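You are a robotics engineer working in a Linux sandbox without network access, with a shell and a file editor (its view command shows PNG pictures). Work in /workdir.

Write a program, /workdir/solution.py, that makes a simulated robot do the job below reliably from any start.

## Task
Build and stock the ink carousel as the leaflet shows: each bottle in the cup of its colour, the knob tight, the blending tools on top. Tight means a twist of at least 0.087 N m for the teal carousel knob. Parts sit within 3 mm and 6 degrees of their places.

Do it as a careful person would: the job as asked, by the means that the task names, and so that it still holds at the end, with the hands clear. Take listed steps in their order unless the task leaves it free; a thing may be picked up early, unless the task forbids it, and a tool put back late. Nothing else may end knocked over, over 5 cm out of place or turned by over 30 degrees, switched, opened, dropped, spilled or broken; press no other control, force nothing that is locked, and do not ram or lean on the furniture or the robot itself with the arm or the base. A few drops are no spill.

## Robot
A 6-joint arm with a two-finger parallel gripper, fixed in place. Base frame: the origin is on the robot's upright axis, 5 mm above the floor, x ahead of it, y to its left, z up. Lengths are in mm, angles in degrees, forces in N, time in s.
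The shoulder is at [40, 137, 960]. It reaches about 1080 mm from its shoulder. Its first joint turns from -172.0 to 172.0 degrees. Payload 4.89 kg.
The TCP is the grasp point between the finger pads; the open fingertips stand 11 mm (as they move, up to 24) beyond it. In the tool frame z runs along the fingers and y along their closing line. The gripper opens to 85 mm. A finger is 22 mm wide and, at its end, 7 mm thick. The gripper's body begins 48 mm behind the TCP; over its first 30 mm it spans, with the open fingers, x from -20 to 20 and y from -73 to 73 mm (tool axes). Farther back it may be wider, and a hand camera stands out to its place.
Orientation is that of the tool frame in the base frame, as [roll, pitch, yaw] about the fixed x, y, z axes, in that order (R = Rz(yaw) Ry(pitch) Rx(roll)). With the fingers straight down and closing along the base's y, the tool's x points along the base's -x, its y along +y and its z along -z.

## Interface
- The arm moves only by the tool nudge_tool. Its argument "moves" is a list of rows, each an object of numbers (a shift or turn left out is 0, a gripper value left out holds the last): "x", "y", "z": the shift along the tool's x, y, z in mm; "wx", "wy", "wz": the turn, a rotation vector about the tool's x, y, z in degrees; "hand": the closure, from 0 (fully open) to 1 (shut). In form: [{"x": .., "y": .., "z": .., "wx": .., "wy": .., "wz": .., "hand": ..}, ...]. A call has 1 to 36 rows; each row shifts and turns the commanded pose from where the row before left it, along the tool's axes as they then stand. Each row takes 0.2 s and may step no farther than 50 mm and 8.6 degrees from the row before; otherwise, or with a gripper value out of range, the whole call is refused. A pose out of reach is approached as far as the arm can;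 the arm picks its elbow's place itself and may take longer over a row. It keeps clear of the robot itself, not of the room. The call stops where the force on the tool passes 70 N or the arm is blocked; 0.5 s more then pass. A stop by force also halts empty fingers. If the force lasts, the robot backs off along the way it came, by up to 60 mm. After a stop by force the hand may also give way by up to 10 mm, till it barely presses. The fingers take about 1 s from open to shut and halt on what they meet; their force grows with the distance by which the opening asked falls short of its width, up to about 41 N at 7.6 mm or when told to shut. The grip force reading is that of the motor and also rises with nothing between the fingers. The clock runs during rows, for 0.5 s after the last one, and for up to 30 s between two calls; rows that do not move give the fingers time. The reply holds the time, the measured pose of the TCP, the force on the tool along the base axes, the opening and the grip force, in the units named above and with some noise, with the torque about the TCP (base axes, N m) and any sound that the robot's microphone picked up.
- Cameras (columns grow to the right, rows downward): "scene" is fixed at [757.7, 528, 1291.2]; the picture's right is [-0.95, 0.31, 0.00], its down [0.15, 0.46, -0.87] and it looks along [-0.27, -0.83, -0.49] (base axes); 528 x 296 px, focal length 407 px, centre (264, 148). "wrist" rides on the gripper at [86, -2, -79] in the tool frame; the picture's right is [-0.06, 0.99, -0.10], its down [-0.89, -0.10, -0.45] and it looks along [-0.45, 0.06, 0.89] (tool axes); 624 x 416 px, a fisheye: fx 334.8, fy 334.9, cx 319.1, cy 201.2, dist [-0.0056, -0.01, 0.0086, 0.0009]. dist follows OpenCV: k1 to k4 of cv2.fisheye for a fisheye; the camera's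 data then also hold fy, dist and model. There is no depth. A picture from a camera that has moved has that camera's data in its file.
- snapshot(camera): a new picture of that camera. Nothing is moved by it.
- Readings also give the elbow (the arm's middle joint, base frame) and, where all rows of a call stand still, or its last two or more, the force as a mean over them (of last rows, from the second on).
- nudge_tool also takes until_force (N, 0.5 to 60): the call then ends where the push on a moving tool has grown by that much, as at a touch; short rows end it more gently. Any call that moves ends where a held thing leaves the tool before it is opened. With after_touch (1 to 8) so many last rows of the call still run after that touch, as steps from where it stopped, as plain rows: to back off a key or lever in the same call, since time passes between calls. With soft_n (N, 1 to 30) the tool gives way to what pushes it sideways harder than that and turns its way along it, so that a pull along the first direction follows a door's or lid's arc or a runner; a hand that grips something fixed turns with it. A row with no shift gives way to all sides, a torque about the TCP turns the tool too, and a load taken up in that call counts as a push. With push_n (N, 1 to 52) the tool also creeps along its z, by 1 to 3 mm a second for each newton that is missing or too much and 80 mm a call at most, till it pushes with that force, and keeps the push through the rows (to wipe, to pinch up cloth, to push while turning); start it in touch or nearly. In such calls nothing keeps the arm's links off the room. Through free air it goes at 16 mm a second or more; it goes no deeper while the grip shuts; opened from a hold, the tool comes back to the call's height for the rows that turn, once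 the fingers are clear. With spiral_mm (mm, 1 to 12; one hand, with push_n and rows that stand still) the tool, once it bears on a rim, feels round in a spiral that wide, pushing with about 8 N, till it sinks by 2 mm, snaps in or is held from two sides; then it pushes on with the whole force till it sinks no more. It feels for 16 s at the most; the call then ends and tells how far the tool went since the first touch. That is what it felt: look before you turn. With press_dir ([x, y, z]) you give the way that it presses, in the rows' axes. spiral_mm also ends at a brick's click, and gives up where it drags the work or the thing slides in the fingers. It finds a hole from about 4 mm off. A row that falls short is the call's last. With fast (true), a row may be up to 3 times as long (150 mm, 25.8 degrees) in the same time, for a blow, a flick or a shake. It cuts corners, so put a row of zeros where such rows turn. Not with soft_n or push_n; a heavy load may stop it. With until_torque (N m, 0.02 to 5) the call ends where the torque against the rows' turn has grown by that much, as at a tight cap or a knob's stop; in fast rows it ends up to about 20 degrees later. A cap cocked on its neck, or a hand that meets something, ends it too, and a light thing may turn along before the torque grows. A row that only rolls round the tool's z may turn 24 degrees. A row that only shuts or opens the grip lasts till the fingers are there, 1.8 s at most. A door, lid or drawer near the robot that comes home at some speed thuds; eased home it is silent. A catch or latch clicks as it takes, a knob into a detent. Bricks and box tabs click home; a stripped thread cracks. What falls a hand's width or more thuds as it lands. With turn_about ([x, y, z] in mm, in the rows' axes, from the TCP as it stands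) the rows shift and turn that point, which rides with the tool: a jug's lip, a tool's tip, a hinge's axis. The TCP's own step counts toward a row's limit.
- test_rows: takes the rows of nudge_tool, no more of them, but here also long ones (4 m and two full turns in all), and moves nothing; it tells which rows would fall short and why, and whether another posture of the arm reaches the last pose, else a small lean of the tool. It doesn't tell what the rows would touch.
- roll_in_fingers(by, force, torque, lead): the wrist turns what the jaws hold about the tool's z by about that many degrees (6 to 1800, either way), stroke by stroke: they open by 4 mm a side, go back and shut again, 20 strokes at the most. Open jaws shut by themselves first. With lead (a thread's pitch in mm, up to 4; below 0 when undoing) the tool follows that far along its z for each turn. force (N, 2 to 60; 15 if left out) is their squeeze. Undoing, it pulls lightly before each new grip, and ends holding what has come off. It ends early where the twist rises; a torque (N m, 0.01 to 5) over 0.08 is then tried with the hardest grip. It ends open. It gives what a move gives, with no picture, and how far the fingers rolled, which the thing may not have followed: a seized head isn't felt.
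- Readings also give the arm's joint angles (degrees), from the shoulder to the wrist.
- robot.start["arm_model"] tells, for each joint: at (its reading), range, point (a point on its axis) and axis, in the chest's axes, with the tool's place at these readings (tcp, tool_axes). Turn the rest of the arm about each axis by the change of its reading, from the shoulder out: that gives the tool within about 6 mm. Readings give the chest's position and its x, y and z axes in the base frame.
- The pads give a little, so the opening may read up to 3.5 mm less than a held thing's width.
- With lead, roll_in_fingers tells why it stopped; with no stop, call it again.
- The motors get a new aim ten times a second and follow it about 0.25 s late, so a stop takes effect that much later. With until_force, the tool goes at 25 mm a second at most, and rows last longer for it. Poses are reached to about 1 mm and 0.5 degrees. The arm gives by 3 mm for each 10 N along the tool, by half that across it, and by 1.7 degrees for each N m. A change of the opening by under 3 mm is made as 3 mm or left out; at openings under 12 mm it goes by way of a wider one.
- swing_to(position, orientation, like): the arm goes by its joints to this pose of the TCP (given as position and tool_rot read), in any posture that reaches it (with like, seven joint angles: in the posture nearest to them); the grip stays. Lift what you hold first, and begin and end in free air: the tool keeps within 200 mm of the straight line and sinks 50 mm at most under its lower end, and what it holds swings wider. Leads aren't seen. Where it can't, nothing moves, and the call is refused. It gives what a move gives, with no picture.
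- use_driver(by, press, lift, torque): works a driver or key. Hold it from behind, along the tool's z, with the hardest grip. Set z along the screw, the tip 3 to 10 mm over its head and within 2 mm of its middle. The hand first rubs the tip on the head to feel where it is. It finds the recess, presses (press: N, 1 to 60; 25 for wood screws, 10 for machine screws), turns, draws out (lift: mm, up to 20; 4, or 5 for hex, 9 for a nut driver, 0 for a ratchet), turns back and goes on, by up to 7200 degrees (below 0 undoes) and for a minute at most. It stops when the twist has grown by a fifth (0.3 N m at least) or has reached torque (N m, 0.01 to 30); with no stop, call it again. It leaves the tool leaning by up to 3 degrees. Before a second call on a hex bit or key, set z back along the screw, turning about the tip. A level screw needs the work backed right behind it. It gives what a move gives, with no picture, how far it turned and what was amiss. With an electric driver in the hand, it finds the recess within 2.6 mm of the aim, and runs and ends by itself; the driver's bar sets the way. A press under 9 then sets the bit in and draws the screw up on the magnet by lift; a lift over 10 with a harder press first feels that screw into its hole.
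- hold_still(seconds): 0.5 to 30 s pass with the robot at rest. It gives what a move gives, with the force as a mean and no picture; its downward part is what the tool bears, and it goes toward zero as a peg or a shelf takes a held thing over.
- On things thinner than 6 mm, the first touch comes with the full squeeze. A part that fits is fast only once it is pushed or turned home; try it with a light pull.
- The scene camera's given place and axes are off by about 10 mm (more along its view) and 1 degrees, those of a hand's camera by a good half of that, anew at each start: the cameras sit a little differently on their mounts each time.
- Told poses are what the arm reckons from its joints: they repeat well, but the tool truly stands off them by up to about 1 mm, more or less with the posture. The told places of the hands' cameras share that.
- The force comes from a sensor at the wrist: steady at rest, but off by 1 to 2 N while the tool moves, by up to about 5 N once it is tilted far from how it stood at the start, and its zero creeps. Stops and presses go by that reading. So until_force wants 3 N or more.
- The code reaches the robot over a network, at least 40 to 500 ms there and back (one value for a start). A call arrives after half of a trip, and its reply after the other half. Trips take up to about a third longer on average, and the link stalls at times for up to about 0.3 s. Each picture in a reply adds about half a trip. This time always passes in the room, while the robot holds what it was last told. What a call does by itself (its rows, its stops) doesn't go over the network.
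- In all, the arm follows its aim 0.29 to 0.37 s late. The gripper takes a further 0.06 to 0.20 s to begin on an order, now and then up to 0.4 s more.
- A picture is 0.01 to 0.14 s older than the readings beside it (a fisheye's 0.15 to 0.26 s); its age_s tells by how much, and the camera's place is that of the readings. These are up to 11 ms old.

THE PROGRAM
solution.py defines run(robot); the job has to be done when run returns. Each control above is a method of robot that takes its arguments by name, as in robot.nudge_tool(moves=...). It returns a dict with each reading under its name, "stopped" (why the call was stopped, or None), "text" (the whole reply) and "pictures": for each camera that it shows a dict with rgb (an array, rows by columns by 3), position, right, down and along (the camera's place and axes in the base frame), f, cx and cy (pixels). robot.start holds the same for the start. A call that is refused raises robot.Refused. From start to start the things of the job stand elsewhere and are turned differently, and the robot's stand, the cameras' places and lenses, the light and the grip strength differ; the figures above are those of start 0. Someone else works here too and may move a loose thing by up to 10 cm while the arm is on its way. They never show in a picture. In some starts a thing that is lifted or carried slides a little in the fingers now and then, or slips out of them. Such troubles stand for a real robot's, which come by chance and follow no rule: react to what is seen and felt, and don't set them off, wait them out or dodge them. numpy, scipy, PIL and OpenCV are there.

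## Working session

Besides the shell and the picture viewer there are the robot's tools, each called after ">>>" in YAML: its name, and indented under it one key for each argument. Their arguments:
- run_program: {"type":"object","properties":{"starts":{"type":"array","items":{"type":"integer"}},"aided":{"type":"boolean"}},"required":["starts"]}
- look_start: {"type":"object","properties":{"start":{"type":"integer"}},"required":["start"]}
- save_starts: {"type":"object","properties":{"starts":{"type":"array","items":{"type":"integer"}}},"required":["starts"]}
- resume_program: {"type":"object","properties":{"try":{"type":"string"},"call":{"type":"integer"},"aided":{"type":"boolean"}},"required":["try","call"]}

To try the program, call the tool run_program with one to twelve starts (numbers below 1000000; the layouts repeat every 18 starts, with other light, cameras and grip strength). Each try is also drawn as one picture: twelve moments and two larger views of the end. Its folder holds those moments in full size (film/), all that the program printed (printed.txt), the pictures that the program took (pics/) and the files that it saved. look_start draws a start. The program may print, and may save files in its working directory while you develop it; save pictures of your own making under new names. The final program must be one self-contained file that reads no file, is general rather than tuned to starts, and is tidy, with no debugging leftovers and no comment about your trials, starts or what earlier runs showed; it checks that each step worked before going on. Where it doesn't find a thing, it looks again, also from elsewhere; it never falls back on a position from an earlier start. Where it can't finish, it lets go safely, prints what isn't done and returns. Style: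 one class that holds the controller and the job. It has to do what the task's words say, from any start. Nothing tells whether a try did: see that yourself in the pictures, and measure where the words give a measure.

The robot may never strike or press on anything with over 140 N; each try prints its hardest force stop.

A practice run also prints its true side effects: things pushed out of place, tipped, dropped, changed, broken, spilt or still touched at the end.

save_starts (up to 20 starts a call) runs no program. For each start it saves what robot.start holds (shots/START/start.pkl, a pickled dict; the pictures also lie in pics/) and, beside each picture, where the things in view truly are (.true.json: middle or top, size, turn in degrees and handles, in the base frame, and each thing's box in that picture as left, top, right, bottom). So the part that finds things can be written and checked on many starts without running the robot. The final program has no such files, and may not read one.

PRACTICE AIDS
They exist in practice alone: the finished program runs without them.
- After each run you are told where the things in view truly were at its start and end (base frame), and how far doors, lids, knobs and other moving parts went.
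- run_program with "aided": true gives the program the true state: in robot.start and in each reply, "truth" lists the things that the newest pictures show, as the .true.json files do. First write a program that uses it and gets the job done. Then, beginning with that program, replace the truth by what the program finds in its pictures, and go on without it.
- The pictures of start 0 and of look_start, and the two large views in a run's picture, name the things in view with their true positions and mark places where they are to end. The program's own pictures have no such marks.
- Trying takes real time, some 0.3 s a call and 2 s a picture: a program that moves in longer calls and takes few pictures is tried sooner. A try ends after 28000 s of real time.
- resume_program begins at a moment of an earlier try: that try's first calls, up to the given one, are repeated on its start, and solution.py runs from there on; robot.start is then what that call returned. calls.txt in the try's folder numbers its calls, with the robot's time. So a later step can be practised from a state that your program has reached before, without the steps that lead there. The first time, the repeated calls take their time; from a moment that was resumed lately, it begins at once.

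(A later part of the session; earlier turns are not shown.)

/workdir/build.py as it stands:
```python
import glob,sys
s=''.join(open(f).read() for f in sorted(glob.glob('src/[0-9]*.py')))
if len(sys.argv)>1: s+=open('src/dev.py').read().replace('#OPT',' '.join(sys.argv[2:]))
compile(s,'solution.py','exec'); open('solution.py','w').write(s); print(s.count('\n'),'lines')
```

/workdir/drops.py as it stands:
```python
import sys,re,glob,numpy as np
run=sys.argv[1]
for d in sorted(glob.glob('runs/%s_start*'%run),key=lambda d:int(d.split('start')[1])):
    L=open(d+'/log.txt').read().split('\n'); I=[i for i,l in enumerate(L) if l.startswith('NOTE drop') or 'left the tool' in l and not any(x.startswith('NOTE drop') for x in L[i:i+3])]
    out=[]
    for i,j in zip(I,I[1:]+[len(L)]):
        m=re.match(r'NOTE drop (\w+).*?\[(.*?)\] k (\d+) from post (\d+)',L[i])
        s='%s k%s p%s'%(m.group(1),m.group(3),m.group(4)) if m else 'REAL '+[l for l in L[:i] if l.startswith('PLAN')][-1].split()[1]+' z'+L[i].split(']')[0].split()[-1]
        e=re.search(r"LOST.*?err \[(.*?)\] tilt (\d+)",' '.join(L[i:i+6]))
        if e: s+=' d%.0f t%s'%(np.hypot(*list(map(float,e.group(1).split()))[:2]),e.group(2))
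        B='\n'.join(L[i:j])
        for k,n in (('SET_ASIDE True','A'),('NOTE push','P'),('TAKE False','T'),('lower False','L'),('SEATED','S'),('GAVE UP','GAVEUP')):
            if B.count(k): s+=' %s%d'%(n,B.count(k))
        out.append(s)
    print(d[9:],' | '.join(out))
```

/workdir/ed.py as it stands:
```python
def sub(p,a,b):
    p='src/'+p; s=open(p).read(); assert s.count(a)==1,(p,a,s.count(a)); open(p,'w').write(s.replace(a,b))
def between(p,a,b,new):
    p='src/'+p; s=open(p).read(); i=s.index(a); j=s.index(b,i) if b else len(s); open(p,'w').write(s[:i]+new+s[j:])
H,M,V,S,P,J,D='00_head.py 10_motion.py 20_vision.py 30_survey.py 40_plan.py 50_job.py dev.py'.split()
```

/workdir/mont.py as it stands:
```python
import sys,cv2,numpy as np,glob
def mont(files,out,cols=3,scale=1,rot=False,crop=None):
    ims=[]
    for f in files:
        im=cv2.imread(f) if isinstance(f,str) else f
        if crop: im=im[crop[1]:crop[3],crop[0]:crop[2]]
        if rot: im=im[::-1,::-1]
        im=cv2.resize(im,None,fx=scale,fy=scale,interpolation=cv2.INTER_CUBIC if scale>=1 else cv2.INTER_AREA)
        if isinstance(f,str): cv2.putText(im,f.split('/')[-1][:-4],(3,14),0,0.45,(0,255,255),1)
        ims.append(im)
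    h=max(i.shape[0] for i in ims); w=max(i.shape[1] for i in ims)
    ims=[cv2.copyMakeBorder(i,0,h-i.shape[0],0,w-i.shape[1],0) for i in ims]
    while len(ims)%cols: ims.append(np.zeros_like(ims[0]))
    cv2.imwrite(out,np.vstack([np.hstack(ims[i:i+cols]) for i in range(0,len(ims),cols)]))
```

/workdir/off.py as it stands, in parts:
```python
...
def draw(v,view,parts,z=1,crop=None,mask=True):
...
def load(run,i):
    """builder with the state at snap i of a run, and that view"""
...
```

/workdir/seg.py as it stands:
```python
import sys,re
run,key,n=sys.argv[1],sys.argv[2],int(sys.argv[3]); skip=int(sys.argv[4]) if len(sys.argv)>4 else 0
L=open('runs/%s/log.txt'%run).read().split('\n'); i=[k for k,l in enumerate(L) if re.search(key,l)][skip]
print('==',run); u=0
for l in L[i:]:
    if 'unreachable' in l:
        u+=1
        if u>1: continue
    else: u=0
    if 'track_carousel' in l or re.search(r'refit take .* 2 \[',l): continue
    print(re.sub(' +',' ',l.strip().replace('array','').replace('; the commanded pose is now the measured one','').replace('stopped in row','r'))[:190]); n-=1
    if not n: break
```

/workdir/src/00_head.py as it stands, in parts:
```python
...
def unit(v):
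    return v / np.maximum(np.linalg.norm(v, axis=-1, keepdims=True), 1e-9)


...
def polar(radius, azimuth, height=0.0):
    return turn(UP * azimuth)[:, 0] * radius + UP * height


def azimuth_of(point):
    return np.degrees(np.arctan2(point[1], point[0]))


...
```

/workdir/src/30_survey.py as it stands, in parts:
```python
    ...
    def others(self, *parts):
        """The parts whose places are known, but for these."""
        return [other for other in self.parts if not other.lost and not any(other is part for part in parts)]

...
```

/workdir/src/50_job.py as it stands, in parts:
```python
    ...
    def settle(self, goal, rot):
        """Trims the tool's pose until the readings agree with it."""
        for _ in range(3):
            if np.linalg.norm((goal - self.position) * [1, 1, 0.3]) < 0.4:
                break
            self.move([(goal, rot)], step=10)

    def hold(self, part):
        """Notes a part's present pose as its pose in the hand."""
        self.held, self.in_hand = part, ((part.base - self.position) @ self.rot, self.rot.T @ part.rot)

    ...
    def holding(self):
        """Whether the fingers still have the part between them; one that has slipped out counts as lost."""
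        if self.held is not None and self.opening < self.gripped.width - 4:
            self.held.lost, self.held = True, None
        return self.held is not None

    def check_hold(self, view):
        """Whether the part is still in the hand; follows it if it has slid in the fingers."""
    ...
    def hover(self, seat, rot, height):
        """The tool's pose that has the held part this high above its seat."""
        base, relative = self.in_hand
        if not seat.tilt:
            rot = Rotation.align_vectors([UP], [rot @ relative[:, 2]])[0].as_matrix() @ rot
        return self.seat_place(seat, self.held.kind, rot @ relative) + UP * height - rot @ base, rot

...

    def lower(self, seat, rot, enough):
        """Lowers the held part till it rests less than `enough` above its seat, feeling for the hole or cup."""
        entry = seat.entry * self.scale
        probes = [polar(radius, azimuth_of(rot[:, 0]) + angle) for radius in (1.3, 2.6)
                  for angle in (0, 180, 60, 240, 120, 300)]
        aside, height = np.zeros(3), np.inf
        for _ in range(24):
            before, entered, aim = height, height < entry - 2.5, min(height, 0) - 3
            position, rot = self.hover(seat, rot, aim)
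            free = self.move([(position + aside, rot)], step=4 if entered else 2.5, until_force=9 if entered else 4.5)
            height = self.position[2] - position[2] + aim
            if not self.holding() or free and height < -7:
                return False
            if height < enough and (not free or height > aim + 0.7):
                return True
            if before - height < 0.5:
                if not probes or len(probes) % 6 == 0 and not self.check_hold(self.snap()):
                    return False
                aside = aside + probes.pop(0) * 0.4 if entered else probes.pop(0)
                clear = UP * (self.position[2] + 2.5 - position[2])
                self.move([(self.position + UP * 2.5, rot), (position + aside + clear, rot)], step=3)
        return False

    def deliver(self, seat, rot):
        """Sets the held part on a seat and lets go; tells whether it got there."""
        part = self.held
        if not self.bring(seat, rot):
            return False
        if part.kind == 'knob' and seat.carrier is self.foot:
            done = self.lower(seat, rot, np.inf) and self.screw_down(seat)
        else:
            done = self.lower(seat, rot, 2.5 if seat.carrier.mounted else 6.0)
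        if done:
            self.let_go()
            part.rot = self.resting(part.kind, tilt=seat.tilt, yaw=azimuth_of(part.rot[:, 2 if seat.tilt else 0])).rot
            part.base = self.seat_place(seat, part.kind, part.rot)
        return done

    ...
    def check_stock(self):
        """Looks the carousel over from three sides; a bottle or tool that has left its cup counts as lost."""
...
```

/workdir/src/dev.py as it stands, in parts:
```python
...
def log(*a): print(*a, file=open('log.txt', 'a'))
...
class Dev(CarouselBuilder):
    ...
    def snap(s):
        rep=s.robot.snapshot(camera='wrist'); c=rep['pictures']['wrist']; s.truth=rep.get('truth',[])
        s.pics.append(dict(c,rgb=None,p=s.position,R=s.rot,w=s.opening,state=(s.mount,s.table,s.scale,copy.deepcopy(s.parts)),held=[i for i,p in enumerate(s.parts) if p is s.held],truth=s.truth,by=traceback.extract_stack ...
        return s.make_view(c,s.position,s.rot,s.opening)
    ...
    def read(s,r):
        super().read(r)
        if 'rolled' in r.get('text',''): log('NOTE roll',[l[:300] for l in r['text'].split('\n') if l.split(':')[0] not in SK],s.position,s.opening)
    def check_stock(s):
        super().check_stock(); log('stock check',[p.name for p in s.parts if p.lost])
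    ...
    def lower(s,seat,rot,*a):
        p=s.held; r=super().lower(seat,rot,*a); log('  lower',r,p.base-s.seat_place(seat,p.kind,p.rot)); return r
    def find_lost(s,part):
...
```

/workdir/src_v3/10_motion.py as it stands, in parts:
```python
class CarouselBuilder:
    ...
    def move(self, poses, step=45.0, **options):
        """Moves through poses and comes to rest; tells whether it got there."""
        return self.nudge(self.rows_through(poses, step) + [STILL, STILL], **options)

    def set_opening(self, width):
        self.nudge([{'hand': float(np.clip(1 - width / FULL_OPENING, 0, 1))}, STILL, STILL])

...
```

```bash
cd /workdir && python drops.py 023; grep -h "NOTE push\|NOTE blocker\|GAVE UP\|NOTE slid" runs/023*/log.txt | tr -s ' ' | sed 's/array//g' | cut -c1-150
```

```text
start18 ring k6 p121 d19 t0 L3 | large k10 p332 d29 t6 P1 | pink k10 p128 d103 t90 A2 T1 | purple k9 p298 d56 t90 A1 | blue k5 p140 d41 t90 | yellow k6 p120 d69 t98 A1 | brown k3 p387 d51 t90 P1 | small k3 p261 d6 t0 P1 | knob k4 p298 A2
start19 ring k12 p57 d51 t0 P1 | purple k10 p90 d147 t90 A1 | blue k12 p195 d139 t90 GAVEUP1 | yellow k2 p268 d49 t90 | brown k6 p391 d65 t90 | small k6 p255 d7 t0 P1 | knob k12 p27 | tool k3 p126 | tool k13 p49
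start20 ring k3 p162 d3 t0 | REAL ring z854.4 d1 t0 P1 | blue k6 p326 d125 t90 A1 | yellow k6 p366 d64 t90 A1 P1 T1 | tool k9 p246
start21 large k10 p142 d24 t0 P1 | pink k11 p72 d86 t90 A1 | purple k11 p63 d166 t90 A1 | blue k4 p404 d59 t90 | yellow k2 p372 d45 t90 A1 | brown k3 p257 d45 t90 | spacer k7 p198 d61 t90 A1 P1 | ring k11 p224 d278 t90 | small k8 p367 d28 t0 | knob k6 p120 d278 t90 A1 | tool k8 p331 d278 t90 A1 | tool k5 p339 d278 t90 A1 | tool k4 p206 d565 t90
start22 large k9 p178 d38 t0 | pink k8 p106 d51 t90 A1 | purple k5 p134 d87 t90 A1 | yellow k6 p210 d134 t90 | brown k10 p420 d187 t90 A1 | spacer k10 p207 d133 t90 L1 | ring k9 p192 d65 t90 | small k11 p348 d41 t0 | knob k5 p253 | tool k6 p120 A2 T1 | tool k3 p388 | REAL tool z843.3 A1
start26 ring k5 p412 d3 t0 | large k12 p231 d37 t12 | pink k7 p177 d14 t0 P1 GAVEUP1 | purple k13 p285 d50 t90 | yellow k4 p361 d469 t90 GAVEUP1 | brown k10 p373 d47 t90 A1 | spacer k9 p358 d47 t90 | ring k2 p427 d1 t0
start27 pink k10 p252 d189 t90 | brown k10 p410 d112 t90 A2 | yellow k5 p296 d76 t90 A4 T2 | spacer k12 p58 d144 t90 A1 P1 L1 | small k5 p371 d1 t0 P1 | knob k13 p1 GAVEUP1
start30 purple k9 p304 d188 t90 A3 | blue k7 p137 d41 t90 A1 | spacer k9 p398 d31 t90 A2 T2 | ring k6 p206 P1 | knob k12 p205 | tool k8 p280 A1
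 hold True w 31.1 sup -0.00 297 err [ 1.7 -0.7 -2. ] tilt 10 pic 31 NOTE slid [ 0.2 -0.1 -1.7]
NOTE push pink bottle [484.5 -90.8 767.8] (([469.6, -65.1, 759.9]), ([30., 0., 0.]), ([ 40. , -69.3, 0. ])) 0.8s
NOTE push ring [ 636. -205.8 738.3] (([ 632.5, -239.4, 759.9]), ([-6., 0., 0.]), ([ 8.4, 79.6, 0. ])) 0.3s
NOTE push knob [ 797.5 -124.1 743.9] (([ 822.8, -142.5, 759.9]), ([54., 0., 0.]), ([-64.7, 47. , 0. ])) 0.5s
NOTE push ring [ 458.4 -312.1 751.2] (([ 492. , -305. , 772.6]), ([-78., 0., 0.]), ([-78.3, -16.6, 0. ])) 0.1s
NOTE push pink bottle [ 370.2 -381.5 781.7] (([ 342.7, -393.8, 772.6]), ([-66., 0., 0.]), ([73.1, 32.5, 0. ])) 0.2s
NOTE GAVE UP the blue bottle is not to be found pic 114
NOTE push knob [ 545.7 -331.8 757. ] (([ 577.4, -331.8, 772.6]), ([-90., 0., 0.]), ([-80., 0., 0.])) 0.2s
NOTE push pink bottle [ 475.5 -529.8 777. ] (([ 455.6, -507.7, 768.9]), ([-138., 0., 0.]), ([ 53.5, -59.5, 0. ])) 0.6s
NOTE push ring [ 499.6 -457.4 747.4] (([ 466.4, -464.5, 768.9]), ([-78., 0., 0.]), ([78.3, 16.6, 0. ])) 0.1s
 hold True w 24.3 sup 0.25 5681 err [-0.7 0.1 1.9] tilt 0 pic 29 NOTE slid [ 0.4 0.4 -2.4]
NOTE push pink bottle [ 145.6 -780.3 783.8] (([ 116.3, -774.1, 775. ]), ([-102., 0., 0.]), ([ 78.3, -16.6, 0. ])) 0.3s
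NOTE push ring [ 561.6 -495.6 753.5] (([ 567.1, -461.4, 777. ]), ([-18., 0., -15.]), ([-24.7, -76.1, 0. ])) 0.5s
NOTE push ring [ 913.4 -163.1 737.9] (([ 930.7, -193.2, 759.3]), ([30., 0., 0.]), ([-40. , 69.3, 0. ])) 1.1s
NOTE blocker None 0s
NOTE push pink bottle [1056.5 -363.6 745.8] None 0.2s
NOTE GAVE UP the pink bottle could not be put in its place pic 84
NOTE GAVE UP the yellow bottle is not to be found pic 143
NOTE push ring [ 559.4 -439.9 749.8] (([ 528.2, -453.8, 771.3]), ([-66., 0., 0.]), ([73.1, 32.5, 0. ])) 0.2s
NOTE blocker brown bottle 0s
NOTE push ring [ 586. -254.6 749.8] (([ 582.5, -220.6, 771.3]), ([6., 0., 0.]), ([ 8.4, -79.6, 0. ])) 0.5s
NOTE push knob [ 327.4 -538.6 755.5] (([ 298.6, -551.4, 771.3]), ([-66., 0., 0.]), ([73.1, 32.5, 0. ])) 0.2s
NOTE GAVE UP the knob is not to be found pic 238
NOTE push ring [ 495.8 -561.9 734.2] (([ 468.5, -581.7, 755.8]), ([-54., 0., 0.]), ([64.7, 47. , 0. ])) 0.2s
NOTE blocker teal bottle 2s
NOTE push knob [ 528.9 -440.8 739.7] (([ 503.7, -459.1, 755.8]), ([-54., 0., 0.]), ([64.7, 47. , 0. ])) 0.5s
```

```bash
cd /workdir && python seg.py 023_start19 'NOTE drop blue' 8; python seg.py 023_start18 'NOTE drop ring' 400 | grep -v "^\. " | head -36 | cut -c1-150; cat > t21.py <<'E'
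from off import *
import re
run='023_start19'; txt=open('runs/%s/log.txt'%run).read(); i=int(re.findall(r"LOST.*blue.*pic (\d+)",txt)[0]); ims=[]
for j in (1,2,3):
    v,view,c=load(run,i+j); T=[t for t in c['truth'] if 'blue' in t['name']]; print([(t['centre'],t['tilt']) for t in T],v.table); ims.append(draw(v,view,v.others(),1,mask=False))
v,view,c=load('023_start18',19); ims.append(draw(v,view,v.others(),1,mask=False))
mont(ims,'v/a.png',2)
E
python t21.py
```

```text
== 023_start19
NOTE drop blue bottle [ 418.5 -658.3 935.3] k 12 from post 195
LOST [('blue bottle', 'err [-105.6 -90.3 210.2] tilt 90')] pic 69
NOTE GAVE UP the blue bottle is not to be found pic 114
PLAN yellow bottle [ 546.7 -220.6 746.8] r590 -> [ 493.9 -548.5 775.6] [([-36., 0.]), ([-61.3, 0. ])] 0.0s pic 116 t 799.4
refit take yellow bottle 1 [ 0.1 -0.1 0. ] sup 0.77 391 err [ 0.8 0.3 -1.3] tilt 0
NOTE drop yellow bottle [ 546. -220.7 817. ] k 2 from post 268
LOST [('yellow bottle', 'err [ 38.2 -30.6 91.8] tilt 90')] pic 118
FOUND yellow bottle [ 536.5 -211.3 758.9] [-0.8 0.6 0. ] 0.74 err [ 1.1 0.3 -1.1] tilt 90 pic 121
== 023_start18
NOTE drop ring [ 410.2 -249.8 895.2] k 6 from post 121
LOST [('ring', 'err [ 10.2 -15.7 160.4] tilt 0')] pic 22
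FOUND ring [ 399.6 -233.2 734.1] [0. 0. 1.] 0.87 err [-0.4 0.8 -0.7] tilt 0 pic 25
took 2s
PLAN ring [ 399.7 -233.6 734.1] r463 -> [ 524.1 -290.9 749.1] [([ 36., -37.]), ([-45., -37.])] 1.0s pic 27 t 154.4
refit take ring 1 [3.3 1.8 0. ] sup 0.74 378 err [ 2.9 2.2 -0.7] tilt 0
hold True w 31.4 sup 0.78 302 err [ 1.6 -1.8 -0.1] tilt 0 pic 29
hold True w 31.4 sup 0.71 297 err [ 1.3 -1. 0.1] tilt 0 pic 30
hold True w 31.1 sup -0.00 297 err [ 1.7 -0.7 -2. ] tilt 10 pic 31 NOTE slid [ 0.2 -0.1 -1.7]
hold True w 31.1 sup 0.30 309 err [ 1. -0.7 -2.5] tilt 11 pic 32
lower False [ -0.5 0.3 129.4]
hold True w 31.1 sup 0.35 300 err [ 1.2 0.2 -2.7] tilt 12 pic 33
hold True w 31.1 sup 0.31 301 err [ 1.3 0.5 -2.4] tilt 12 pic 34
lower True [-0.2 0.2 1. ]
PLAN ring [ 725. -227.5 734.1] r760 -> [ 523.3 -290.7 749.1] [([-18., -37.]), ([-45., -37.])] 1.0s pic 37 t 266.2
refit take ring 1 [ 1.1 -0.7 0. ] sup 0.73 385 err [ 2.2 -0.2 -0.7] tilt 0
hold True w 31.1 sup 0.75 307 err [ 1. -1.2 -0.8] tilt 0 pic 39
hold True w 31.1 sup 0.68 302 err [ 1.5 -0.9 0.1] tilt 0 pic 40
hold True w 31.1 sup 0.49 302 err [ 0.9 -0.8 -0.8] tilt 0 pic 41
hold True w 31.1 sup 0.61 299 err [ 1.3 -1.1 -0.6] tilt 3 pic 42
lower False [ -0.4 0.3 128.7]
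hold True w 31.1 sup 0.41 308 err [ 0.5 0. -1.3] tilt 11 pic 43
hold True w 31.1 sup 0.38 303 err [ 1.3 0.1 -1.4] tilt 11 pic 44
lower True [-0.6 -0.3 2.3]
PLAN ring [ 725.4 -227.8 734.1] r760 -> [ 523.1 -291. 749.1] [([-18., -37.]), ([-45., -37.])] 0.9s pic 47 t 368.4
refit take ring 1 [ 0.9 -0.5 0. ] sup 0.73 384 err [ 2.3 -0.3 -0.7] tilt 0
hold True w 31.1 sup 0.74 302 err [ 0.8 -1. -0.3] tilt 0 pic 49
hold True w 31.1 sup 0.64 302 err [ 1. -0.6 -0.4] tilt 0 pic 50
hold True w 31.1 sup 0.59 296 err [ 1.5 -1.5 -0.4] tilt 1 pic 51
hold True w 31.1 sup 0.44 299 err [ 1.1 -1. -1.3] tilt 5 pic 52
lower False [ 0.4 -1.2 127.9]
hold True w 30.7 sup 0.42 294 err [ 0.8 -0.3 -1.8] tilt 11 pic 53
hold True w 30.7 sup 0.41 296 err [ 1. -0.4 -1.4] tilt 11 pic 54
lower True [0.5 0.1 1.9]
PLAN ring [ 726.1 -227.8 734.1] r761 -> [ 523.2 -290.6 749.1] [([-18., -37.]), ([-45., -37.])] 0.9s pic 57 t 471.8
[([525.0, -569.0, 760.0], 90)] 746.8257738677983
[([524.0, -568.0, 760.0], 90)] 746.8257738677983
[([525.0, -570.0, 760.0], 90)] 746.8257738677983
```

View /workdir/v/a.png

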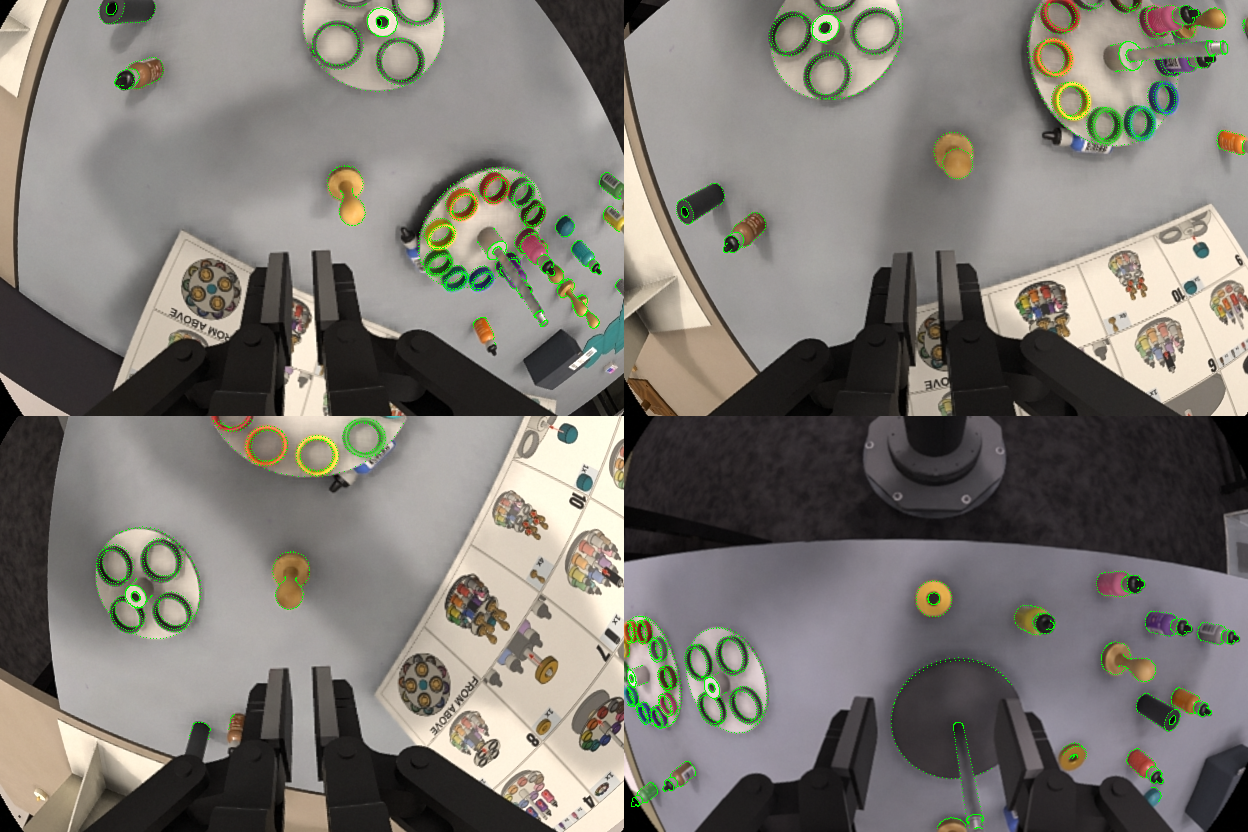

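```bash
cd /workdir && head -3 runs/023_start18/log.txt | cut -c1-250; grep -m1 stock runs/023_start18/log.txt; awk '/PLAN ring/{n++} n==3||n==5' runs/023_start18/log.txt | tr -s ' ' | sed 's/stopped in row//; s/array//g' | cut -c1-130 | awk '/PLAN/{k=0} k++<24' ; cat > t22.py <<'E'
import glob,re
for f in sorted(glob.glob('runs/019*/log.txt')+glob.glob('runs/02*/log.txt')):
    out=[];n=None
    for l in open(f):
        if l.startswith('PLAN'):
            m=re.findall(r'array\(\[(.*?)\]',l); name=l[5:].split(' [')[0]; n=0 if m and 'aside' not in l else None; pit=m and m[-1].split(',')[1].strip()
        elif n is not None and 'FORCE' in l: n+=1
        elif n is not None and l.startswith('  lower'):
            if n>2: out.append('%s p%s n%d %s'%(name,pit,n,l.split()[1][0]))
            n=None
    if out: print(f[5:-8],' | '.join(out))
E
python t22.py
```

```text
stock mount [ 1.8 -3.1  4.   0.1 -0.1  0.5] table 734.1 scale 0.9368 [([735.0, 897.0], [128.0, 128.0, 162.0])] err [-0.2  1.4 -1.3] tilt 0
    refit track_carousel foot 1 [ 0.  -0.4  0. ] sup 0.77 669 err [-0.1  1.  -1.3] tilt 0
PLAN ring [ 397.2 -307.6  734.1] r502 -> [ 523.9 -291.   749.1]  [array([-81., -37.]), array([-45., -37.])] 0.9s pic 14 t 74.1
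stock mount [ 1.8 -3.1  4.   0.1 -0.1  0.5] table 734.1 scale 0.9368 [([735.0, 897.0], [128.0, 128.0, 162.0])] err [-0.2  1.4 -1.3] tilt 0
PLAN ring [ 399.7 -233.6 734.1] r463 -> [ 524.1 -290.9 749.1] [([ 36., -37.]), ([-45., -37.])] 1.0s pic 27 t 154.4
 refit take ring 1 [3.3 1.8 0. ] sup 0.74 378 err [ 2.9 2.2 -0.7] tilt 0
 refit take ring 2 [-2. -1.1 0.8] sup 0.73 386 err [0.9 1.1 0.1] tilt 0
 hold True w 31.4 sup 0.78 302 err [ 1.6 -1.8 -0.1] tilt 0 pic 29 
 hold True w 31.4 sup 0.71 297 err [ 1.3 -1. 0.1] tilt 0 pic 30 
 refit track_carousel foot 2 [-0.3 -0.1 1. ] sup 0.71 834 err [-0.2 1. -0.4] tilt 0
 . 189.8 [ 518.8 -286.1 921.3] F [1.5, -1.1, -0.6] T -0.04 w 31.4 j6 -1.4 [' 6: FORCE']
 . 191.8 [ 519. -286.5 911.7] F [0.4, -1.0, 0.4] T 0.04 w 31.4 j6 -1.4 [' 7: FORCE']
 . 192.9 [ 519. -286.6 911. ] F [1.6, -1.1, -0.1] T -0.05 w 31.1 j6 -1.4 [' 3: FORCE']
 . 194.3 [ 519.2 -287.5 906.3] F [3.4, -2.4, -0.4] T 0.03 w 31.1 j6 -1.4 [' 4: FORCE']
 . 195.6 [ 519.4 -287. 905. ] F [4.4, -5.0, 0.2] T -0.02 w 31.1 j6 -1.5 [' 3: FORCE']
 . 196.7 [ 519.6 -287.2 904.5] F [4.1, -3.0, -0.4] T 0.02 w 31.1 j6 -1.5 [' 3: FORCE']
 . 197.9 [ 519.3 -287.4 904.7] F [4.2, -5.2, 0.0] T 0.03 w 31.1 j6 -1.4 [' 3: FORCE']
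 hold True w 31.1 sup -0.00 297 err [ 1.7 -0.7 -2. ] tilt 10 pic 31 NOTE slid [ 0.2 -0.1 -1.7]
 . 200.7 [ 518.6 -286.4 905.1] F [5.0, -4.7, -1.2] T -0.06 w 31.1 j6 -1.9 [' 3: FORCE']
 . 201.9 [ 518.8 -286.5 904.9] F [4.0, -4.7, -0.1] T 0.0 w 31.1 j6 -1.9 [' 3: FORCE']
 . 204.6 [ 518.5 -285.7 906.9] F [4.2, -5.9, 0.4] T 0.02 w 31.1 j6 -1.1 [' 3: FORCE']
 . 207.2 [ 518.2 -286.1 907.8] F [4.0, -3.8, -0.2] T -0.04 w 31.1 j6 -1.7 [' 3: FORCE']
 . 210.0 [ 518.2 -285.8 907.9] F [4.0, -4.4, -1.2] T -0.05 w 31.1 j6 -1.5 [' 3: FORCE']
 . 212.7 [ 519. -286. 909.7] F [3.1, -4.6, -1.7] T -0.01 w 31.1 j6 -0.9 [' 3: FORCE']
 . 215.3 [ 518.9 -285.7 911.3] F [3.3, -3.5, -2.4] T 0.01 w 31.1 j6 -1.6 [' 3: FORCE']
 hold True w 31.1 sup 0.30 309 err [ 1. -0.7 -2.5] tilt 11 pic 32 
 . 218.2 [ 517.7 -285.6 910.5] F [3.5, -3.3, -3.0] T -0.02 w 31.1 j6 -1.6 [' 3: FORCE']
 . 219.3 [ 517.4 -285.5 909.4] F [3.8, -3.7, -2.0] T 0.01 w 31.1 j6 -1.7 [' 3: FORCE']
PLAN ring [ 725.4 -227.8 734.1] r760 -> [ 523.1 -291. 749.1] [([-18., -37.]), ([-45., -37.])] 0.9s pic 47 t 368.4
 refit take ring 1 [ 0.9 -0.5 0. ] sup 0.73 384 err [ 2.3 -0.3 -0.7] tilt 0
 refit take ring 2 [-0.7 0.2 0.4] sup 0.72 386 err [ 1.6 -0.1 -0.3] tilt 0
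 hold True w 31.1 sup 0.74 302 err [ 0.8 -1. -0.3] tilt 0 pic 49 
 hold True w 31.1 sup 0.64 302 err [ 1. -0.6 -0.4] tilt 0 pic 50 
 refit track_carousel foot 2 [0.1 0.2 1.1] sup 0.68 836 err [ 0.2 1.2 -0.2] tilt 0
 . 397.6 [ 518. -286.1 912. ] F [1.3, -1.7, 1.5] T 0.02 w 31.1 j6 -1.5 [' 10: FORCE']
 . 398.8 [ 518.1 -286.2 911.7] F [1.3, -1.5, 2.0] T 0.0 w 31.1 j6 -1.4 [' 3: FORCE']
 hold True w 31.1 sup 0.59 296 err [ 1.5 -1.5 -0.4] tilt 1 pic 51 
 . 401.6 [ 518.4 -285.9 911.8] F [2.6, -4.7, 0.0] T 0.03 w 31.1 j6 -1.2 [' 3: FORCE']
 . 404.4 [ 517.9 -286. 911.5] F [3.3, -4.8, -1.2] T -0.02 w 31.1 j6 -1.6 [' 4: FORCE']
 . 407.1 [ 517.5 -285.7 911.5] F [3.2, -4.1, -2.0] T -0.06 w 31.1 j6 -1.6 [' 3: FORCE']
 . 409.9 [ 517.9 -285.5 911.5] F [3.1, -4.6, -1.5] T 0.03 w 31.1 j6 -1.6 [' 4: FORCE']
 . 412.8 [ 518. -286. 911.] F [3.7, -1.9, 0.1] T -0.02 w 31.1 j6 -1.0 [' 4: FORCE']
 . 414.0 [ 517.8 -286. 910.9] F [4.7, -2.3, 0.3] T -0.03 w 31.1 j6 -1.0 [' 3: FORCE']
 . 416.7 [ 517.9 -285.9 910.9] F [2.8, -3.6, -0.9] T -0.04 w 31.1 j6 -1.6 [' 3: FORCE']
 hold True w 31.1 sup 0.44 299 err [ 1.1 -1. -1.3] tilt 5 pic 52 
 . 419.5 [ 517.5 -285.4 911.1] F [3.3, -4.2, -2.1] T -0.01 w 31.1 j6 -1.4 [' 3: FORCE']
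 . 422.3 [ 517.5 -285.2 911.1] F [3.6, -4.2, -2.1] T -0.06 w 31.1 j6 -1.4 [' 3: FORCE']
 . 425.2 [ 517.3 -285.9 910.3] F [3.2, -4.1, -1.3] T -0.02 w 31.1 j6 -1.4 [' 4: FORCE']
 . 426.4 [ 517.4 -286. 910.1] F [2.5, -3.9, 1.3] T 0.03 w 31.1 j6 -1.5 [' 3: FORCE']
 . 429.1 [ 517.6 -285.9 910.3] F [2.5, -4.4, -0.8] T 0.01 w 31.1 j6 -1.3 [' 3: FORCE']
 . 431.9 [ 517.5 -286.1 910. ] F [3.5, -4.9, 0.1] T 0.04 w 31.1 j6 -1.4 [' 4: FORCE']
 . 434.7 [ 517.4 -286. 909.5] F [3.5, -3.8, -0.8] T 0.0 w 31.1 j6 -1.9 [' 4: FORCE']
019_start10 ring p-37. n3 T | large tray p-37. n4 T | blue bottle p0. n14 F
019_start11 ring p-37. n3 T
019_start13 ring p-37. n8 T
019_start5 ring p0. n3 T
019_start6 ring p-37. n4 T | spacer p0. n3 T
020_start10 grey bottle p-45. n15 F
020_start11 large tray p-37. n3 T | spacer p-54. n24 F | spacer p-27. n5 T
020_start12 ring p-37. n3 T | spacer p-36. n5 T | small tray p0. n3 T
020_start15 large tray p-37. n16 T
020_start16 ring p-37. n24 F
020_start2 large tray p-37. n4 T | pink bottle p44. n3 T | grey bottle p44. n21 F | knob p0. n3 T
021_start5 large tray p-37. n17 T
021_start6 ring p-37. n16 F | ring p-37. n14 F
022_start100 large tray p-37. n8 T
022_start102 large tray p-37. n3 T
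022_start104 large tray p-37. n3 T
022_start105 large tray p-37. n3 T
022_start106 ring p-37. n6 T
022_start107 ring p0. n4 T
023_start18 ring p-37. n24 F | ring p-37. n19 F | ring p-37. n21 F | ring p-37. n12 T
023_start20 ring p-37. n3 T
023_start21 ring p0. n3 T
023_start22 spacer p-54. n18 F
023_start26 spacer p-54. n19 T
023_start27 ring p-37. n9 T | large tray p-37. n5 T | spacer p44. n16 F
```

```bash
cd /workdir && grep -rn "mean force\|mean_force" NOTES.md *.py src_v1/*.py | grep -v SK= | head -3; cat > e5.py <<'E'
from ed import *
between(J,"    def lower(self","    def deliver",'''    def lower(self, seat, rot, enough):
        """Lowers the held part till it rests less than `enough` above its seat.

        Where it sticks, it is raised a little and gives way to what pushes it sideways, or else feels round.
        """
        idle, aside, height, stuck_at, probes = self.steady_force(), np.zeros(3), np.inf, np.inf, []
        for _ in range(36):
            before, inside, aim = height, height < (seat.entry - 16) * self.scale, min(height, 0) - 3
            position, rot = self.hover(seat, rot, aim)
            free = self.move([(position + aside, rot)], step=4 if inside else 2.5, until_force=8 if inside else 4.5)
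            height = self.position[2] - position[2] + aim
            if not self.holding() or free and height < -7:
                return False
            if height < enough and (not free or height > aim + 0.7):
                return True
            if before - height < 0.7:
                position[2] = self.position[2] + 2.5
                self.move([(position + aside, rot)], step=3)
                push = (self.steady_force() - idle) * [1, 1, 0]
                pushed = np.linalg.norm(push) > 1.3
                if pushed or height < stuck_at - 3:
                    centre = aside + pushed * unit(push) * (0.6 + 0.15 * min(np.linalg.norm(push), 6))
                    stuck_at, spacing = height, 0.9 if height < seat.entry * self.scale - 4 else 1.4
                    probes = [centre] * int(pushed) + [centre + polar(spacing * ring, azimuth_of(push) + angle)
                                                       for ring in (1, 2) for angle in (0, 120, 240, 60, 180, 300)]
                if not probes or len(probes) % 6 == 0 and not self.check_hold(self.snap()):
                    return False
                aside = probes.pop(0)
                self.move([(position + aside, rot)], step=3)
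        return False

''')
sub(M,"    def set_opening(self",'''    def steady_force(self):
        """The force on the tool at rest, as a mean."""
        self.read(self.robot.hold_still(seconds=0.5))
        return np.array(self.reply.get('mean force', self.reply['force']))

    def set_opening(self''')
sub(D,"PUSH=()","PUSH=(); OFF=0")
sub(D,"        p=s.held; r=super().lower","""        if OFF and seat.carrier.mounted:
            e=polar(s.rng.uniform(.5,1)*OFF,s.rng.uniform(0,360)); s.held.base=s.held.base+e; s.hold(s.held); log('  offset',e); s.settle(*s.hover(seat,rot,seat.entry*s.scale+7))
        p=s.held; r=super().lower""")
sub(D,"    def check_stock(s):","    def steady_force(s):\n        f=super().steady_force(); log('      steady',f,'mean force' in s.reply,s.position); return f\n    def check_stock(s):")
E
python e5.py; python build.py dev "OFF=2.5; SKIP=('blue','teal','green','yellow','orange','red','grey','brown')"
```

```text
1719 lines
```

>>> run_program:
  starts: [18,6,16,5,15,13]
  aided: true

```text
start 18: the program ran to its end; ended at 809 s after 737 calls; force stops 0; side effects: none; picture: runs/024_start18/film.png
truly, at the start (base frame, mm): carousel foot middle [524.0, -292.0, 816.0], turned 66.0 degrees; large carousel tray middle [286.0, -641.0, 752.0], turned -137.0 degrees; black spacer tube middle [636.0, -100.0, 764.0], turned -161.0 degrees; small carousel tray middle [365.0, -500.0, 748.0], turned -110.0 degrees; brass glide ring middle [635.0, -207.0, 739.0], turned -93.0 degrees; brass glide ring middle [396.0, -308.0, 739.0], turned -24.0 degrees; sealed red ink bottle middle [701.0, -134.0, 769.0], turned 41.0 degrees; sealed orange ink bottle middle [666.0, -47.0, 769.0], turned 0.0 degrees; sealed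 yellow ink bottle middle [468.0, -185.0, 769.0], turned 106.0 degrees; sealed green ink bottle middle [429.0, -826.0, 769.0], turned -140.0 degrees; sealed teal ink bottle middle [852.0, -212.0, 769.0], turned 62.0 degrees; sealed blue ink bottle middle [662.0, -294.0, 769.0], turned 109.0 degrees; sealed purple ink bottle middle [553.0, -52.0, 769.0], turned -92.0 degrees; sealed pink ink bottle middle [484.0, -92.0, 769.0], turned 34.0 degrees; sealed brown ink bottle middle [432.0, -666.0, 769.0], turned 32.0 degrees; sealed grey ink bottle middle [615.0, 27.0, 769.0], turned 164.0 degrees
truly, at the end (base frame, mm): carousel foot middle [523.0, -291.0, 816.0], turned 66.0 degrees; large carousel tray middle [523.0, -291.0, 775.0], turned -103.0 degrees; black spacer tube middle [523.0, -291.0, 822.0], turned -178.0 degrees; small carousel tray middle [523.0, -291.0, 873.0], turned -82.0 degrees; sealed red ink bottle middle [701.0, -134.0, 769.0], turned 41.0 degrees; sealed orange ink bottle middle [666.0, -47.0, 769.0], turned 0.0 degrees; sealed yellow ink bottle middle [468.0, -185.0, 769.0], turned 106.0 degrees; sealed green ink bottle middle [429.0, -826.0, 769.0], turned -140.0 degrees; sealed teal ink bottle middle [852.0, -212.0, 769.0], turned 62.0 degrees; sealed blue ink bottle middle [662.0, -294.0, 769.0], turned 109.0 degrees; sealed purple ink bottle middle [579.0, -266.0, 797.0], turned -105.0 degrees; sealed pink ink bottle middle [554.0, -238.0, 797.0], turned -7.0 degrees; sealed brown ink bottle middle [432.0, -666.0, 769.0], turned 32.0 degrees; sealed grey ink bottle middle [615.0, 27.0, 769.0], turned 164.0 degrees; wooden blending tool middle [647.0, -367.0, 771.0], turned 75.0 degrees; wooden blending tool middle [572.0, -479.0, 771.0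], turned 105.0 degrees
Stopped: the knob could not be put in its place
Not done, still to be put in place: tool, tool, tool, tool, yellow bottle, red bottle, orange bottle, brown bottle, blue bottle, teal bottle, grey bottle, green bottle, knob

start 6: the program ran to its end; ended at 971 s after 608 calls; force stops 0; side effects: none; picture: runs/024_start6/film.png
truly, at the start (base frame, mm): carousel foot middle [555.0, -466.0, 818.0], turned -117.0 degrees; large carousel tray middle [352.0, -565.0, 751.0], turned -94.0 degrees; black spacer tube middle [386.0, -391.0, 764.0], turned -97.0 degrees; small carousel tray middle [286.0, -755.0, 747.0], turned -24.0 degrees; brass glide ring middle [650.0, -523.0, 738.0], turned -135.0 degrees; brass glide ring middle [574.0, -200.0, 738.0], turned 34.0 degrees; sealed red ink bottle middle [642.0, -158.0, 769.0], turned 3.0 degrees; sealed orange ink bottle middle [600.0, -360.0, 769.0], turned 140.0 degrees; sealed yellow ink bottle middle [495.0, -698.0, 769.0], turned 47.0 degrees; sealed green ink bottle middle [844.0, -317.0, 769.0], turned 52.0 degrees; sealed teal ink bottle middle [665.0, -344.0, 769.0], turned 95.0 degrees; sealed blue ink bottle middle [903.0, -370.0, 769.0], turned -8.0 degrees; sealed purple ink bottle middle [454.0, -348.0, 769.0], turned 49.0 degrees; sealed pink ink bottle middle [456.0, -711.0, 769.0], turned 133.0 degrees; sealed brown ink bottle middle [408.0, -882.0, 769.0], turned 55.0 degrees; sealed grey ink bottle middle [609.0, -566.0, 769.0], turned -91.0 degrees
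truly, at the end (base frame, mm): carousel foot middle [555.0, -466.0, 818.0], turned -117.0 degrees; large carousel tray middle [555.0, -467.0, 776.0], turned -73.0 degrees; black spacer tube middle [555.0, -466.0, 823.0], turned -88.0 degrees; small carousel tray middle [556.0, -466.0, 876.0], turned 3.0 degrees; sealed red ink bottle middle [642.0, -158.0, 769.0], turned 3.0 degrees; sealed orange ink bottle middle [600.0, -360.0, 769.0], turned 140.0 degrees; sealed yellow ink bottle middle [495.0, -698.0, 769.0], turned 47.0 degrees; sealed green ink bottle middle [844.0, -317.0, 769.0], turned 52.0 degrees; sealed teal ink bottle middle [665.0, -344.0, 769.0], turned 95.0 degrees; sealed blue ink bottle middle [903.0, -370.0, 769.0], turned -8.0 degrees; sealed purple ink bottle middle [593.0, -414.0, 798.0], turned 103.0 degrees; sealed pink ink bottle middle [555.0, -403.0, 798.0], turned 114.0 degrees; sealed brown ink bottle middle [408.0, -882.0, 769.0], turned 55.0 degrees; sealed grey ink bottle middle [609.0, -566.0, 769.0], turned -91.0 degrees; wooden blending tool middle [723.0, -56.0, 771.0], turned 137.0 degrees; wooden blending tool middle [670.0, -424.0, 771.0], turned 100.0 degrees
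Stopped: the knob could not be put in its place
Not done, still to be put in place: tool, tool, tool, tool, red bottle, blue bottle, green bottle, orange bottle, teal bottle, yellow bottle, grey bottle, brown bottle, knob

start 16: the program ran to its end; ended at 1182 s after 772 calls; force stops 0; side effects: none; picture: runs/024_start16/film.png
truly, at the start (base frame, mm): carousel foot middle [648.0, -204.0, 822.0], turned 71.0 degrees; large carousel tray middle [550.0, -423.0, 749.0], turned -69.0 degrees; black spacer tube middle [500.0, -259.0, 763.0], turned -19.0 degrees; small carousel tray middle [505.0, -633.0, 745.0], turned -174.0 degrees; brass glide ring middle [775.0, 1.0, 735.0], turned 111.0 degrees; brass glide ring middle [637.0, 121.0, 735.0], turned -34.0 degrees; sealed red ink bottle middle [577.0, 47.0, 769.0], turned 67.0 degrees; sealed orange ink bottle middle [528.0, 1.0, 769.0], turned 64.0 degrees; sealed yellow ink bottle middle [627.0, -33.0, 769.0], turned -61.0 degrees; sealed green ink bottle middle [709.0, -412.0, 769.0], turned 120.0 degrees; sealed teal ink bottle middle [709.0, 229.0, 769.0], turned -89.0 degrees; sealed blue ink bottle middle [655.0, -603.0, 769.0], turned -19.0 degrees; sealed purple ink bottle middle [741.0, -609.0, 769.0], turned 39.0 degrees; sealed pink ink bottle middle [699.0, 158.0, 769.0], turned -117.0 degrees; sealed brown ink bottle middle [798.0, -240.0, 769.0], turned 140.0 degrees; sealed grey ink bottle middle [678.0, -532.0, 769.0], turned -61.0 degrees
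truly, at the end (base frame, mm): carousel foot middle [648.0, -204.0, 822.0], turned 71.0 degrees; large carousel tray middle [648.0, -204.0, 776.0], turned -41.0 degrees; black spacer tube middle [648.0, -203.0, 829.0], turned -14.0 degrees; small carousel tray middle [648.0, -203.0, 886.0], turned -134.0 degrees; sealed red ink bottle middle [577.0, 47.0, 769.0], turned 67.0 degrees; sealed orange ink bottle middle [528.0, 1.0, 769.0], turned 64.0 degrees; sealed yellow ink bottle middle [627.0, -33.0, 769.0], turned -61.0 degrees; sealed green ink bottle middle [709.0, -412.0, 769.0], turned 120.0 degrees; sealed teal ink bottle middle [709.0, 229.0, 769.0], turned -89.0 degrees; sealed blue ink bottle middle [655.0, -603.0, 769.0], turned -19.0 degrees; sealed purple ink bottle middle [654.0, -134.0, 801.0], turned 70.0 degrees; sealed pink ink bottle middle [611.0, -144.0, 801.0], turned -141.0 degrees; sealed brown ink bottle middle [684.0, 42.0, 769.0], turned -160.0 degrees; sealed grey ink bottle middle [678.0, -532.0, 769.0], turned -61.0 degrees; wooden blending tool middle [593.0, -702.0, 771.0], turned 51.0 degrees; wooden blending tool middle [726.0, -43.0, 771.0], turned -121.0 degrees
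Stopped: the knob could not be put in its place
Not done, still to be put in place: tool, tool, tool, tool, red bottle, blue bottle, teal bottle, green bottle, yellow bottle, brown bottle, grey bottle, orange bottle, knob

start 5: the program ran to its end; ended at 1184 s after 599 calls; force stops 0; side effects: none; picture: runs/024_start5/film.png
truly, at the start (base frame, mm): carousel foot middle [503.0, -434.0, 825.0], turned -150.0 degrees; large carousel tray middle [127.0, -687.0, 759.0], turned -152.0 degrees; black spacer tube middle [383.0, -327.0, 772.0], turned -52.0 degrees; small carousel tray middle [280.0, -633.0, 755.0], turned -141.0 degrees; brass glide ring middle [795.0, -244.0, 746.0], turned -94.0 degrees; brass glide ring middle [353.0, -387.0, 746.0], turned -73.0 degrees; sealed red ink bottle middle [169.0, -849.0, 777.0], turned 50.0 degrees; sealed orange ink bottle middle [485.0, -289.0, 777.0], turned 18.0 degrees; sealed yellow ink bottle middle [724.0, -425.0, 777.0], turned 149.0 degrees; sealed green ink bottle middle [456.0, -651.0, 777.0], turned 62.0 degrees; sealed teal ink bottle middle [638.0, -553.0, 777.0], turned -148.0 degrees; sealed blue ink bottle middle [598.0, -406.0, 777.0], turned -36.0 degrees; sealed purple ink bottle middle [590.0, -319.0, 777.0], turned 158.0 degrees; sealed pink ink bottle middle [685.0, -289.0, 777.0], turned -68.0 degrees; sealed brown ink bottle middle [728.0, -308.0, 777.0], turned -112.0 degrees; sealed grey ink bottle middle [450.0, -706.0, 777.0], turned 32.0 degrees
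truly, at the end (base frame, mm): carousel foot middle [498.0, -432.0, 825.0], turned -158.0 degrees; large carousel tray middle [498.0, -433.0, 783.0], turned -114.0 degrees; black spacer tube middle [498.0, -433.0, 831.0], turned -44.0 degrees; small carousel tray middle [498.0, -433.0, 884.0], turned -115.0 degrees; sealed red ink bottle middle [169.0, -849.0, 777.0], turned 50.0 degrees; sealed orange ink bottle middle [485.0, -289.0, 777.0], turned 18.0 degrees; sealed yellow ink bottle middle [724.0, -425.0, 777.0], turned 149.0 degrees; sealed green ink bottle middle [456.0, -651.0, 777.0], turned 62.0 degrees; sealed teal ink bottle middle [638.0, -553.0, 777.0], turned -148.0 degrees; sealed blue ink bottle middle [645.0, -185.0, 777.0], turned -17.0 degrees; sealed purple ink bottle middle [560.0, -419.0, 806.0], turned 164.0 degrees; sealed pink ink bottle middle [541.0, -385.0, 806.0], turned -107.0 degrees; sealed brown ink bottle middle [728.0, -308.0, 777.0], turned -112.0 degrees; sealed grey ink bottle middle [450.0, -706.0, 777.0], turned 32.0 degrees; wooden blending tool middle [485.0, -394.0, 912.0], turned 161.0 degrees; wooden blending tool middle [512.0, -472.0, 912.0], turned -61.0 degrees
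The knob is tight at 0.22 N m.
Not done, still to be put in place: orange bottle, brown bottle, teal bottle, yellow bottle, blue bottle, green bottle, red bottle, grey bottle

start 15: the program ran to its end; ended at 1137 s after 600 calls; force stops 0; side effects: none; picture: runs/024_start15/film.png
truly, at the start (base frame, mm): carousel foot middle [442.0, -547.0, 831.0], turned -71.0 degrees; large carousel tray middle [110.0, -772.0, 760.0], turned -129.0 degrees; black spacer tube middle [455.0, -408.0, 773.0], turned 93.0 degrees; small carousel tray middle [275.0, -722.0, 756.0], turned -153.0 degrees; brass glide ring middle [836.0, -281.0, 746.0], turned -42.0 degrees; brass glide ring middle [628.0, -394.0, 746.0], turned -102.0 degrees; sealed red ink bottle middle [626.0, -664.0, 779.0], turned 111.0 degrees; sealed orange ink bottle middle [562.0, -618.0, 779.0], turned 139.0 degrees; sealed yellow ink bottle middle [716.0, -577.0, 779.0], turned -78.0 degrees; sealed green ink bottle middle [758.0, -511.0, 779.0], turned -19.0 degrees; sealed teal ink bottle middle [731.0, -354.0, 779.0], turned 112.0 degrees; sealed blue ink bottle middle [289.0, -894.0, 779.0], turned 15.0 degrees; sealed purple ink bottle middle [596.0, -488.0, 779.0], turned -154.0 degrees; sealed pink ink bottle middle [536.0, -724.0, 779.0], turned 99.0 degrees; sealed brown ink bottle middle [507.0, -636.0, 779.0], turned -29.0 degrees; sealed grey ink bottle middle [652.0, -588.0, 779.0], turned -162.0 degrees
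truly, at the end (base frame, mm): carousel foot middle [443.0, -549.0, 831.0], turned -71.0 degrees; large carousel tray middle [443.0, -549.0, 786.0], turned -91.0 degrees; black spacer tube middle [443.0, -549.0, 837.0], turned 96.0 degrees; small carousel tray middle [444.0, -549.0, 893.0], turned -135.0 degrees; sealed red ink bottle middle [626.0, -664.0, 779.0], turned 111.0 degrees; sealed orange ink bottle middle [562.0, -618.0, 779.0], turned 139.0 degrees; sealed yellow ink bottle middle [716.0, -577.0, 779.0], turned -78.0 degrees; sealed green ink bottle middle [758.0, -511.0, 779.0], turned -19.0 degrees; sealed teal ink bottle middle [731.0, -354.0, 779.0], turned 112.0 degrees; sealed blue ink bottle middle [289.0, -894.0, 779.0], turned 15.0 degrees; sealed purple ink bottle middle [499.0, -510.0, 810.0], turned -119.0 degrees; sealed pink ink bottle middle [466.0, -485.0, 810.0], turned 96.0 degrees; sealed brown ink bottle middle [507.0, -636.0, 779.0], turned -29.0 degrees; sealed grey ink bottle middle [652.0, -588.0, 779.0], turned -162.0 degrees; wooden blending tool middle [659.0, -470.0, 780.0], turned 56.0 degrees; wooden blending tool middle [605.0, -297.0, 780.0], turned -118.0 degrees
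Stopped: the knob is not to be found
Not done, still to be put in place: tool, tool, tool, tool, yellow bottle, brown bottle, green bottle, orange bottle, blue bottle, grey bottle, teal bottle, red bottle, knob

start 13: the program ran to its end; ended at 686 s after 537 calls; force stops 0; side effects: none; picture: runs/024_start13/film.png
truly, at the start (base frame, mm): carousel foot middle [433.0, -639.0, 829.0], turned -138.0 degrees; large carousel tray middle [255.0, -697.0, 763.0], turned -166.0 degrees; black spacer tube middle [186.0, -974.0, 775.0], turned 114.0 degrees; small carousel tray middle [53.0, -828.0, 759.0], turned 147.0 degrees; brass glide ring middle [599.0, -477.0, 749.0], turned -26.0 degrees; brass glide ring middle [645.0, -653.0, 749.0], turned -71.0 degrees; sealed red ink bottle middle [714.0, -604.0, 780.0], turned -5.0 degrees; sealed orange ink bottle middle [298.0, -905.0, 780.0], turned 92.0 degrees; sealed yellow ink bottle middle [329.0, -509.0, 780.0], turned -108.0 degrees; sealed green ink bottle middle [493.0, -541.0, 780.0], turned 47.0 degrees; sealed teal ink bottle middle [86.0, -956.0, 780.0], turned -122.0 degrees; sealed blue ink bottle middle [274.0, -860.0, 780.0], turned -133.0 degrees; sealed purple ink bottle middle [487.0, -460.0, 780.0], turned 138.0 degrees; sealed pink ink bottle middle [787.0, -660.0, 780.0], turned 125.0 degrees; sealed brown ink bottle middle [395.0, -481.0, 780.0], turned -69.0 degrees; sealed grey ink bottle middle [642.0, -575.0, 780.0], turned 106.0 degrees
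truly, at the end (base frame, mm): carousel foot middle [433.0, -639.0, 829.0], turned -138.0 degrees; large carousel tray middle [433.0, -638.0, 787.0], turned -157.0 degrees; black spacer tube middle [433.0, -639.0, 835.0], turned 131.0 degrees; small carousel tray middle [434.0, -638.0, 888.0], turned 174.0 degrees; sealed red ink bottle middle [714.0, -604.0, 780.0], turned -5.0 degrees; sealed yellow ink bottle middle [329.0, -509.0, 780.0], turned -108.0 degrees; sealed green ink bottle middle [493.0, -541.0, 780.0], turned 47.0 degrees; sealed teal ink bottle middle [86.0, -956.0, 780.0], turned -122.0 degrees; sealed blue ink bottle middle [274.0, -860.0, 780.0], turned -133.0 degrees; sealed purple ink bottle middle [488.0, -671.0, 810.0], turned 132.0 degrees; sealed pink ink bottle middle [498.0, -633.0, 810.0], turned 95.0 degrees; sealed brown ink bottle middle [395.0, -481.0, 780.0], turned -69.0 degrees; sealed grey ink bottle middle [642.0, -575.0, 780.0], turned 106.0 degrees; wooden blending tool middle [554.0, -544.0, 782.0], turned 48.0 degrees; wooden blending tool middle [651.0, -330.0, 782.0], turned 6.0 degrees; wooden blending tool middle [849.0, -566.0, 782.0], turned -40.0 degrees
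Stopped: the knob could not be put in its place
Not done, still to be put in place: tool, tool, tool, tool, blue bottle, red bottle, brown bottle, yellow bottle, orange bottle, teal bottle, green bottle, grey bottle, knob
```

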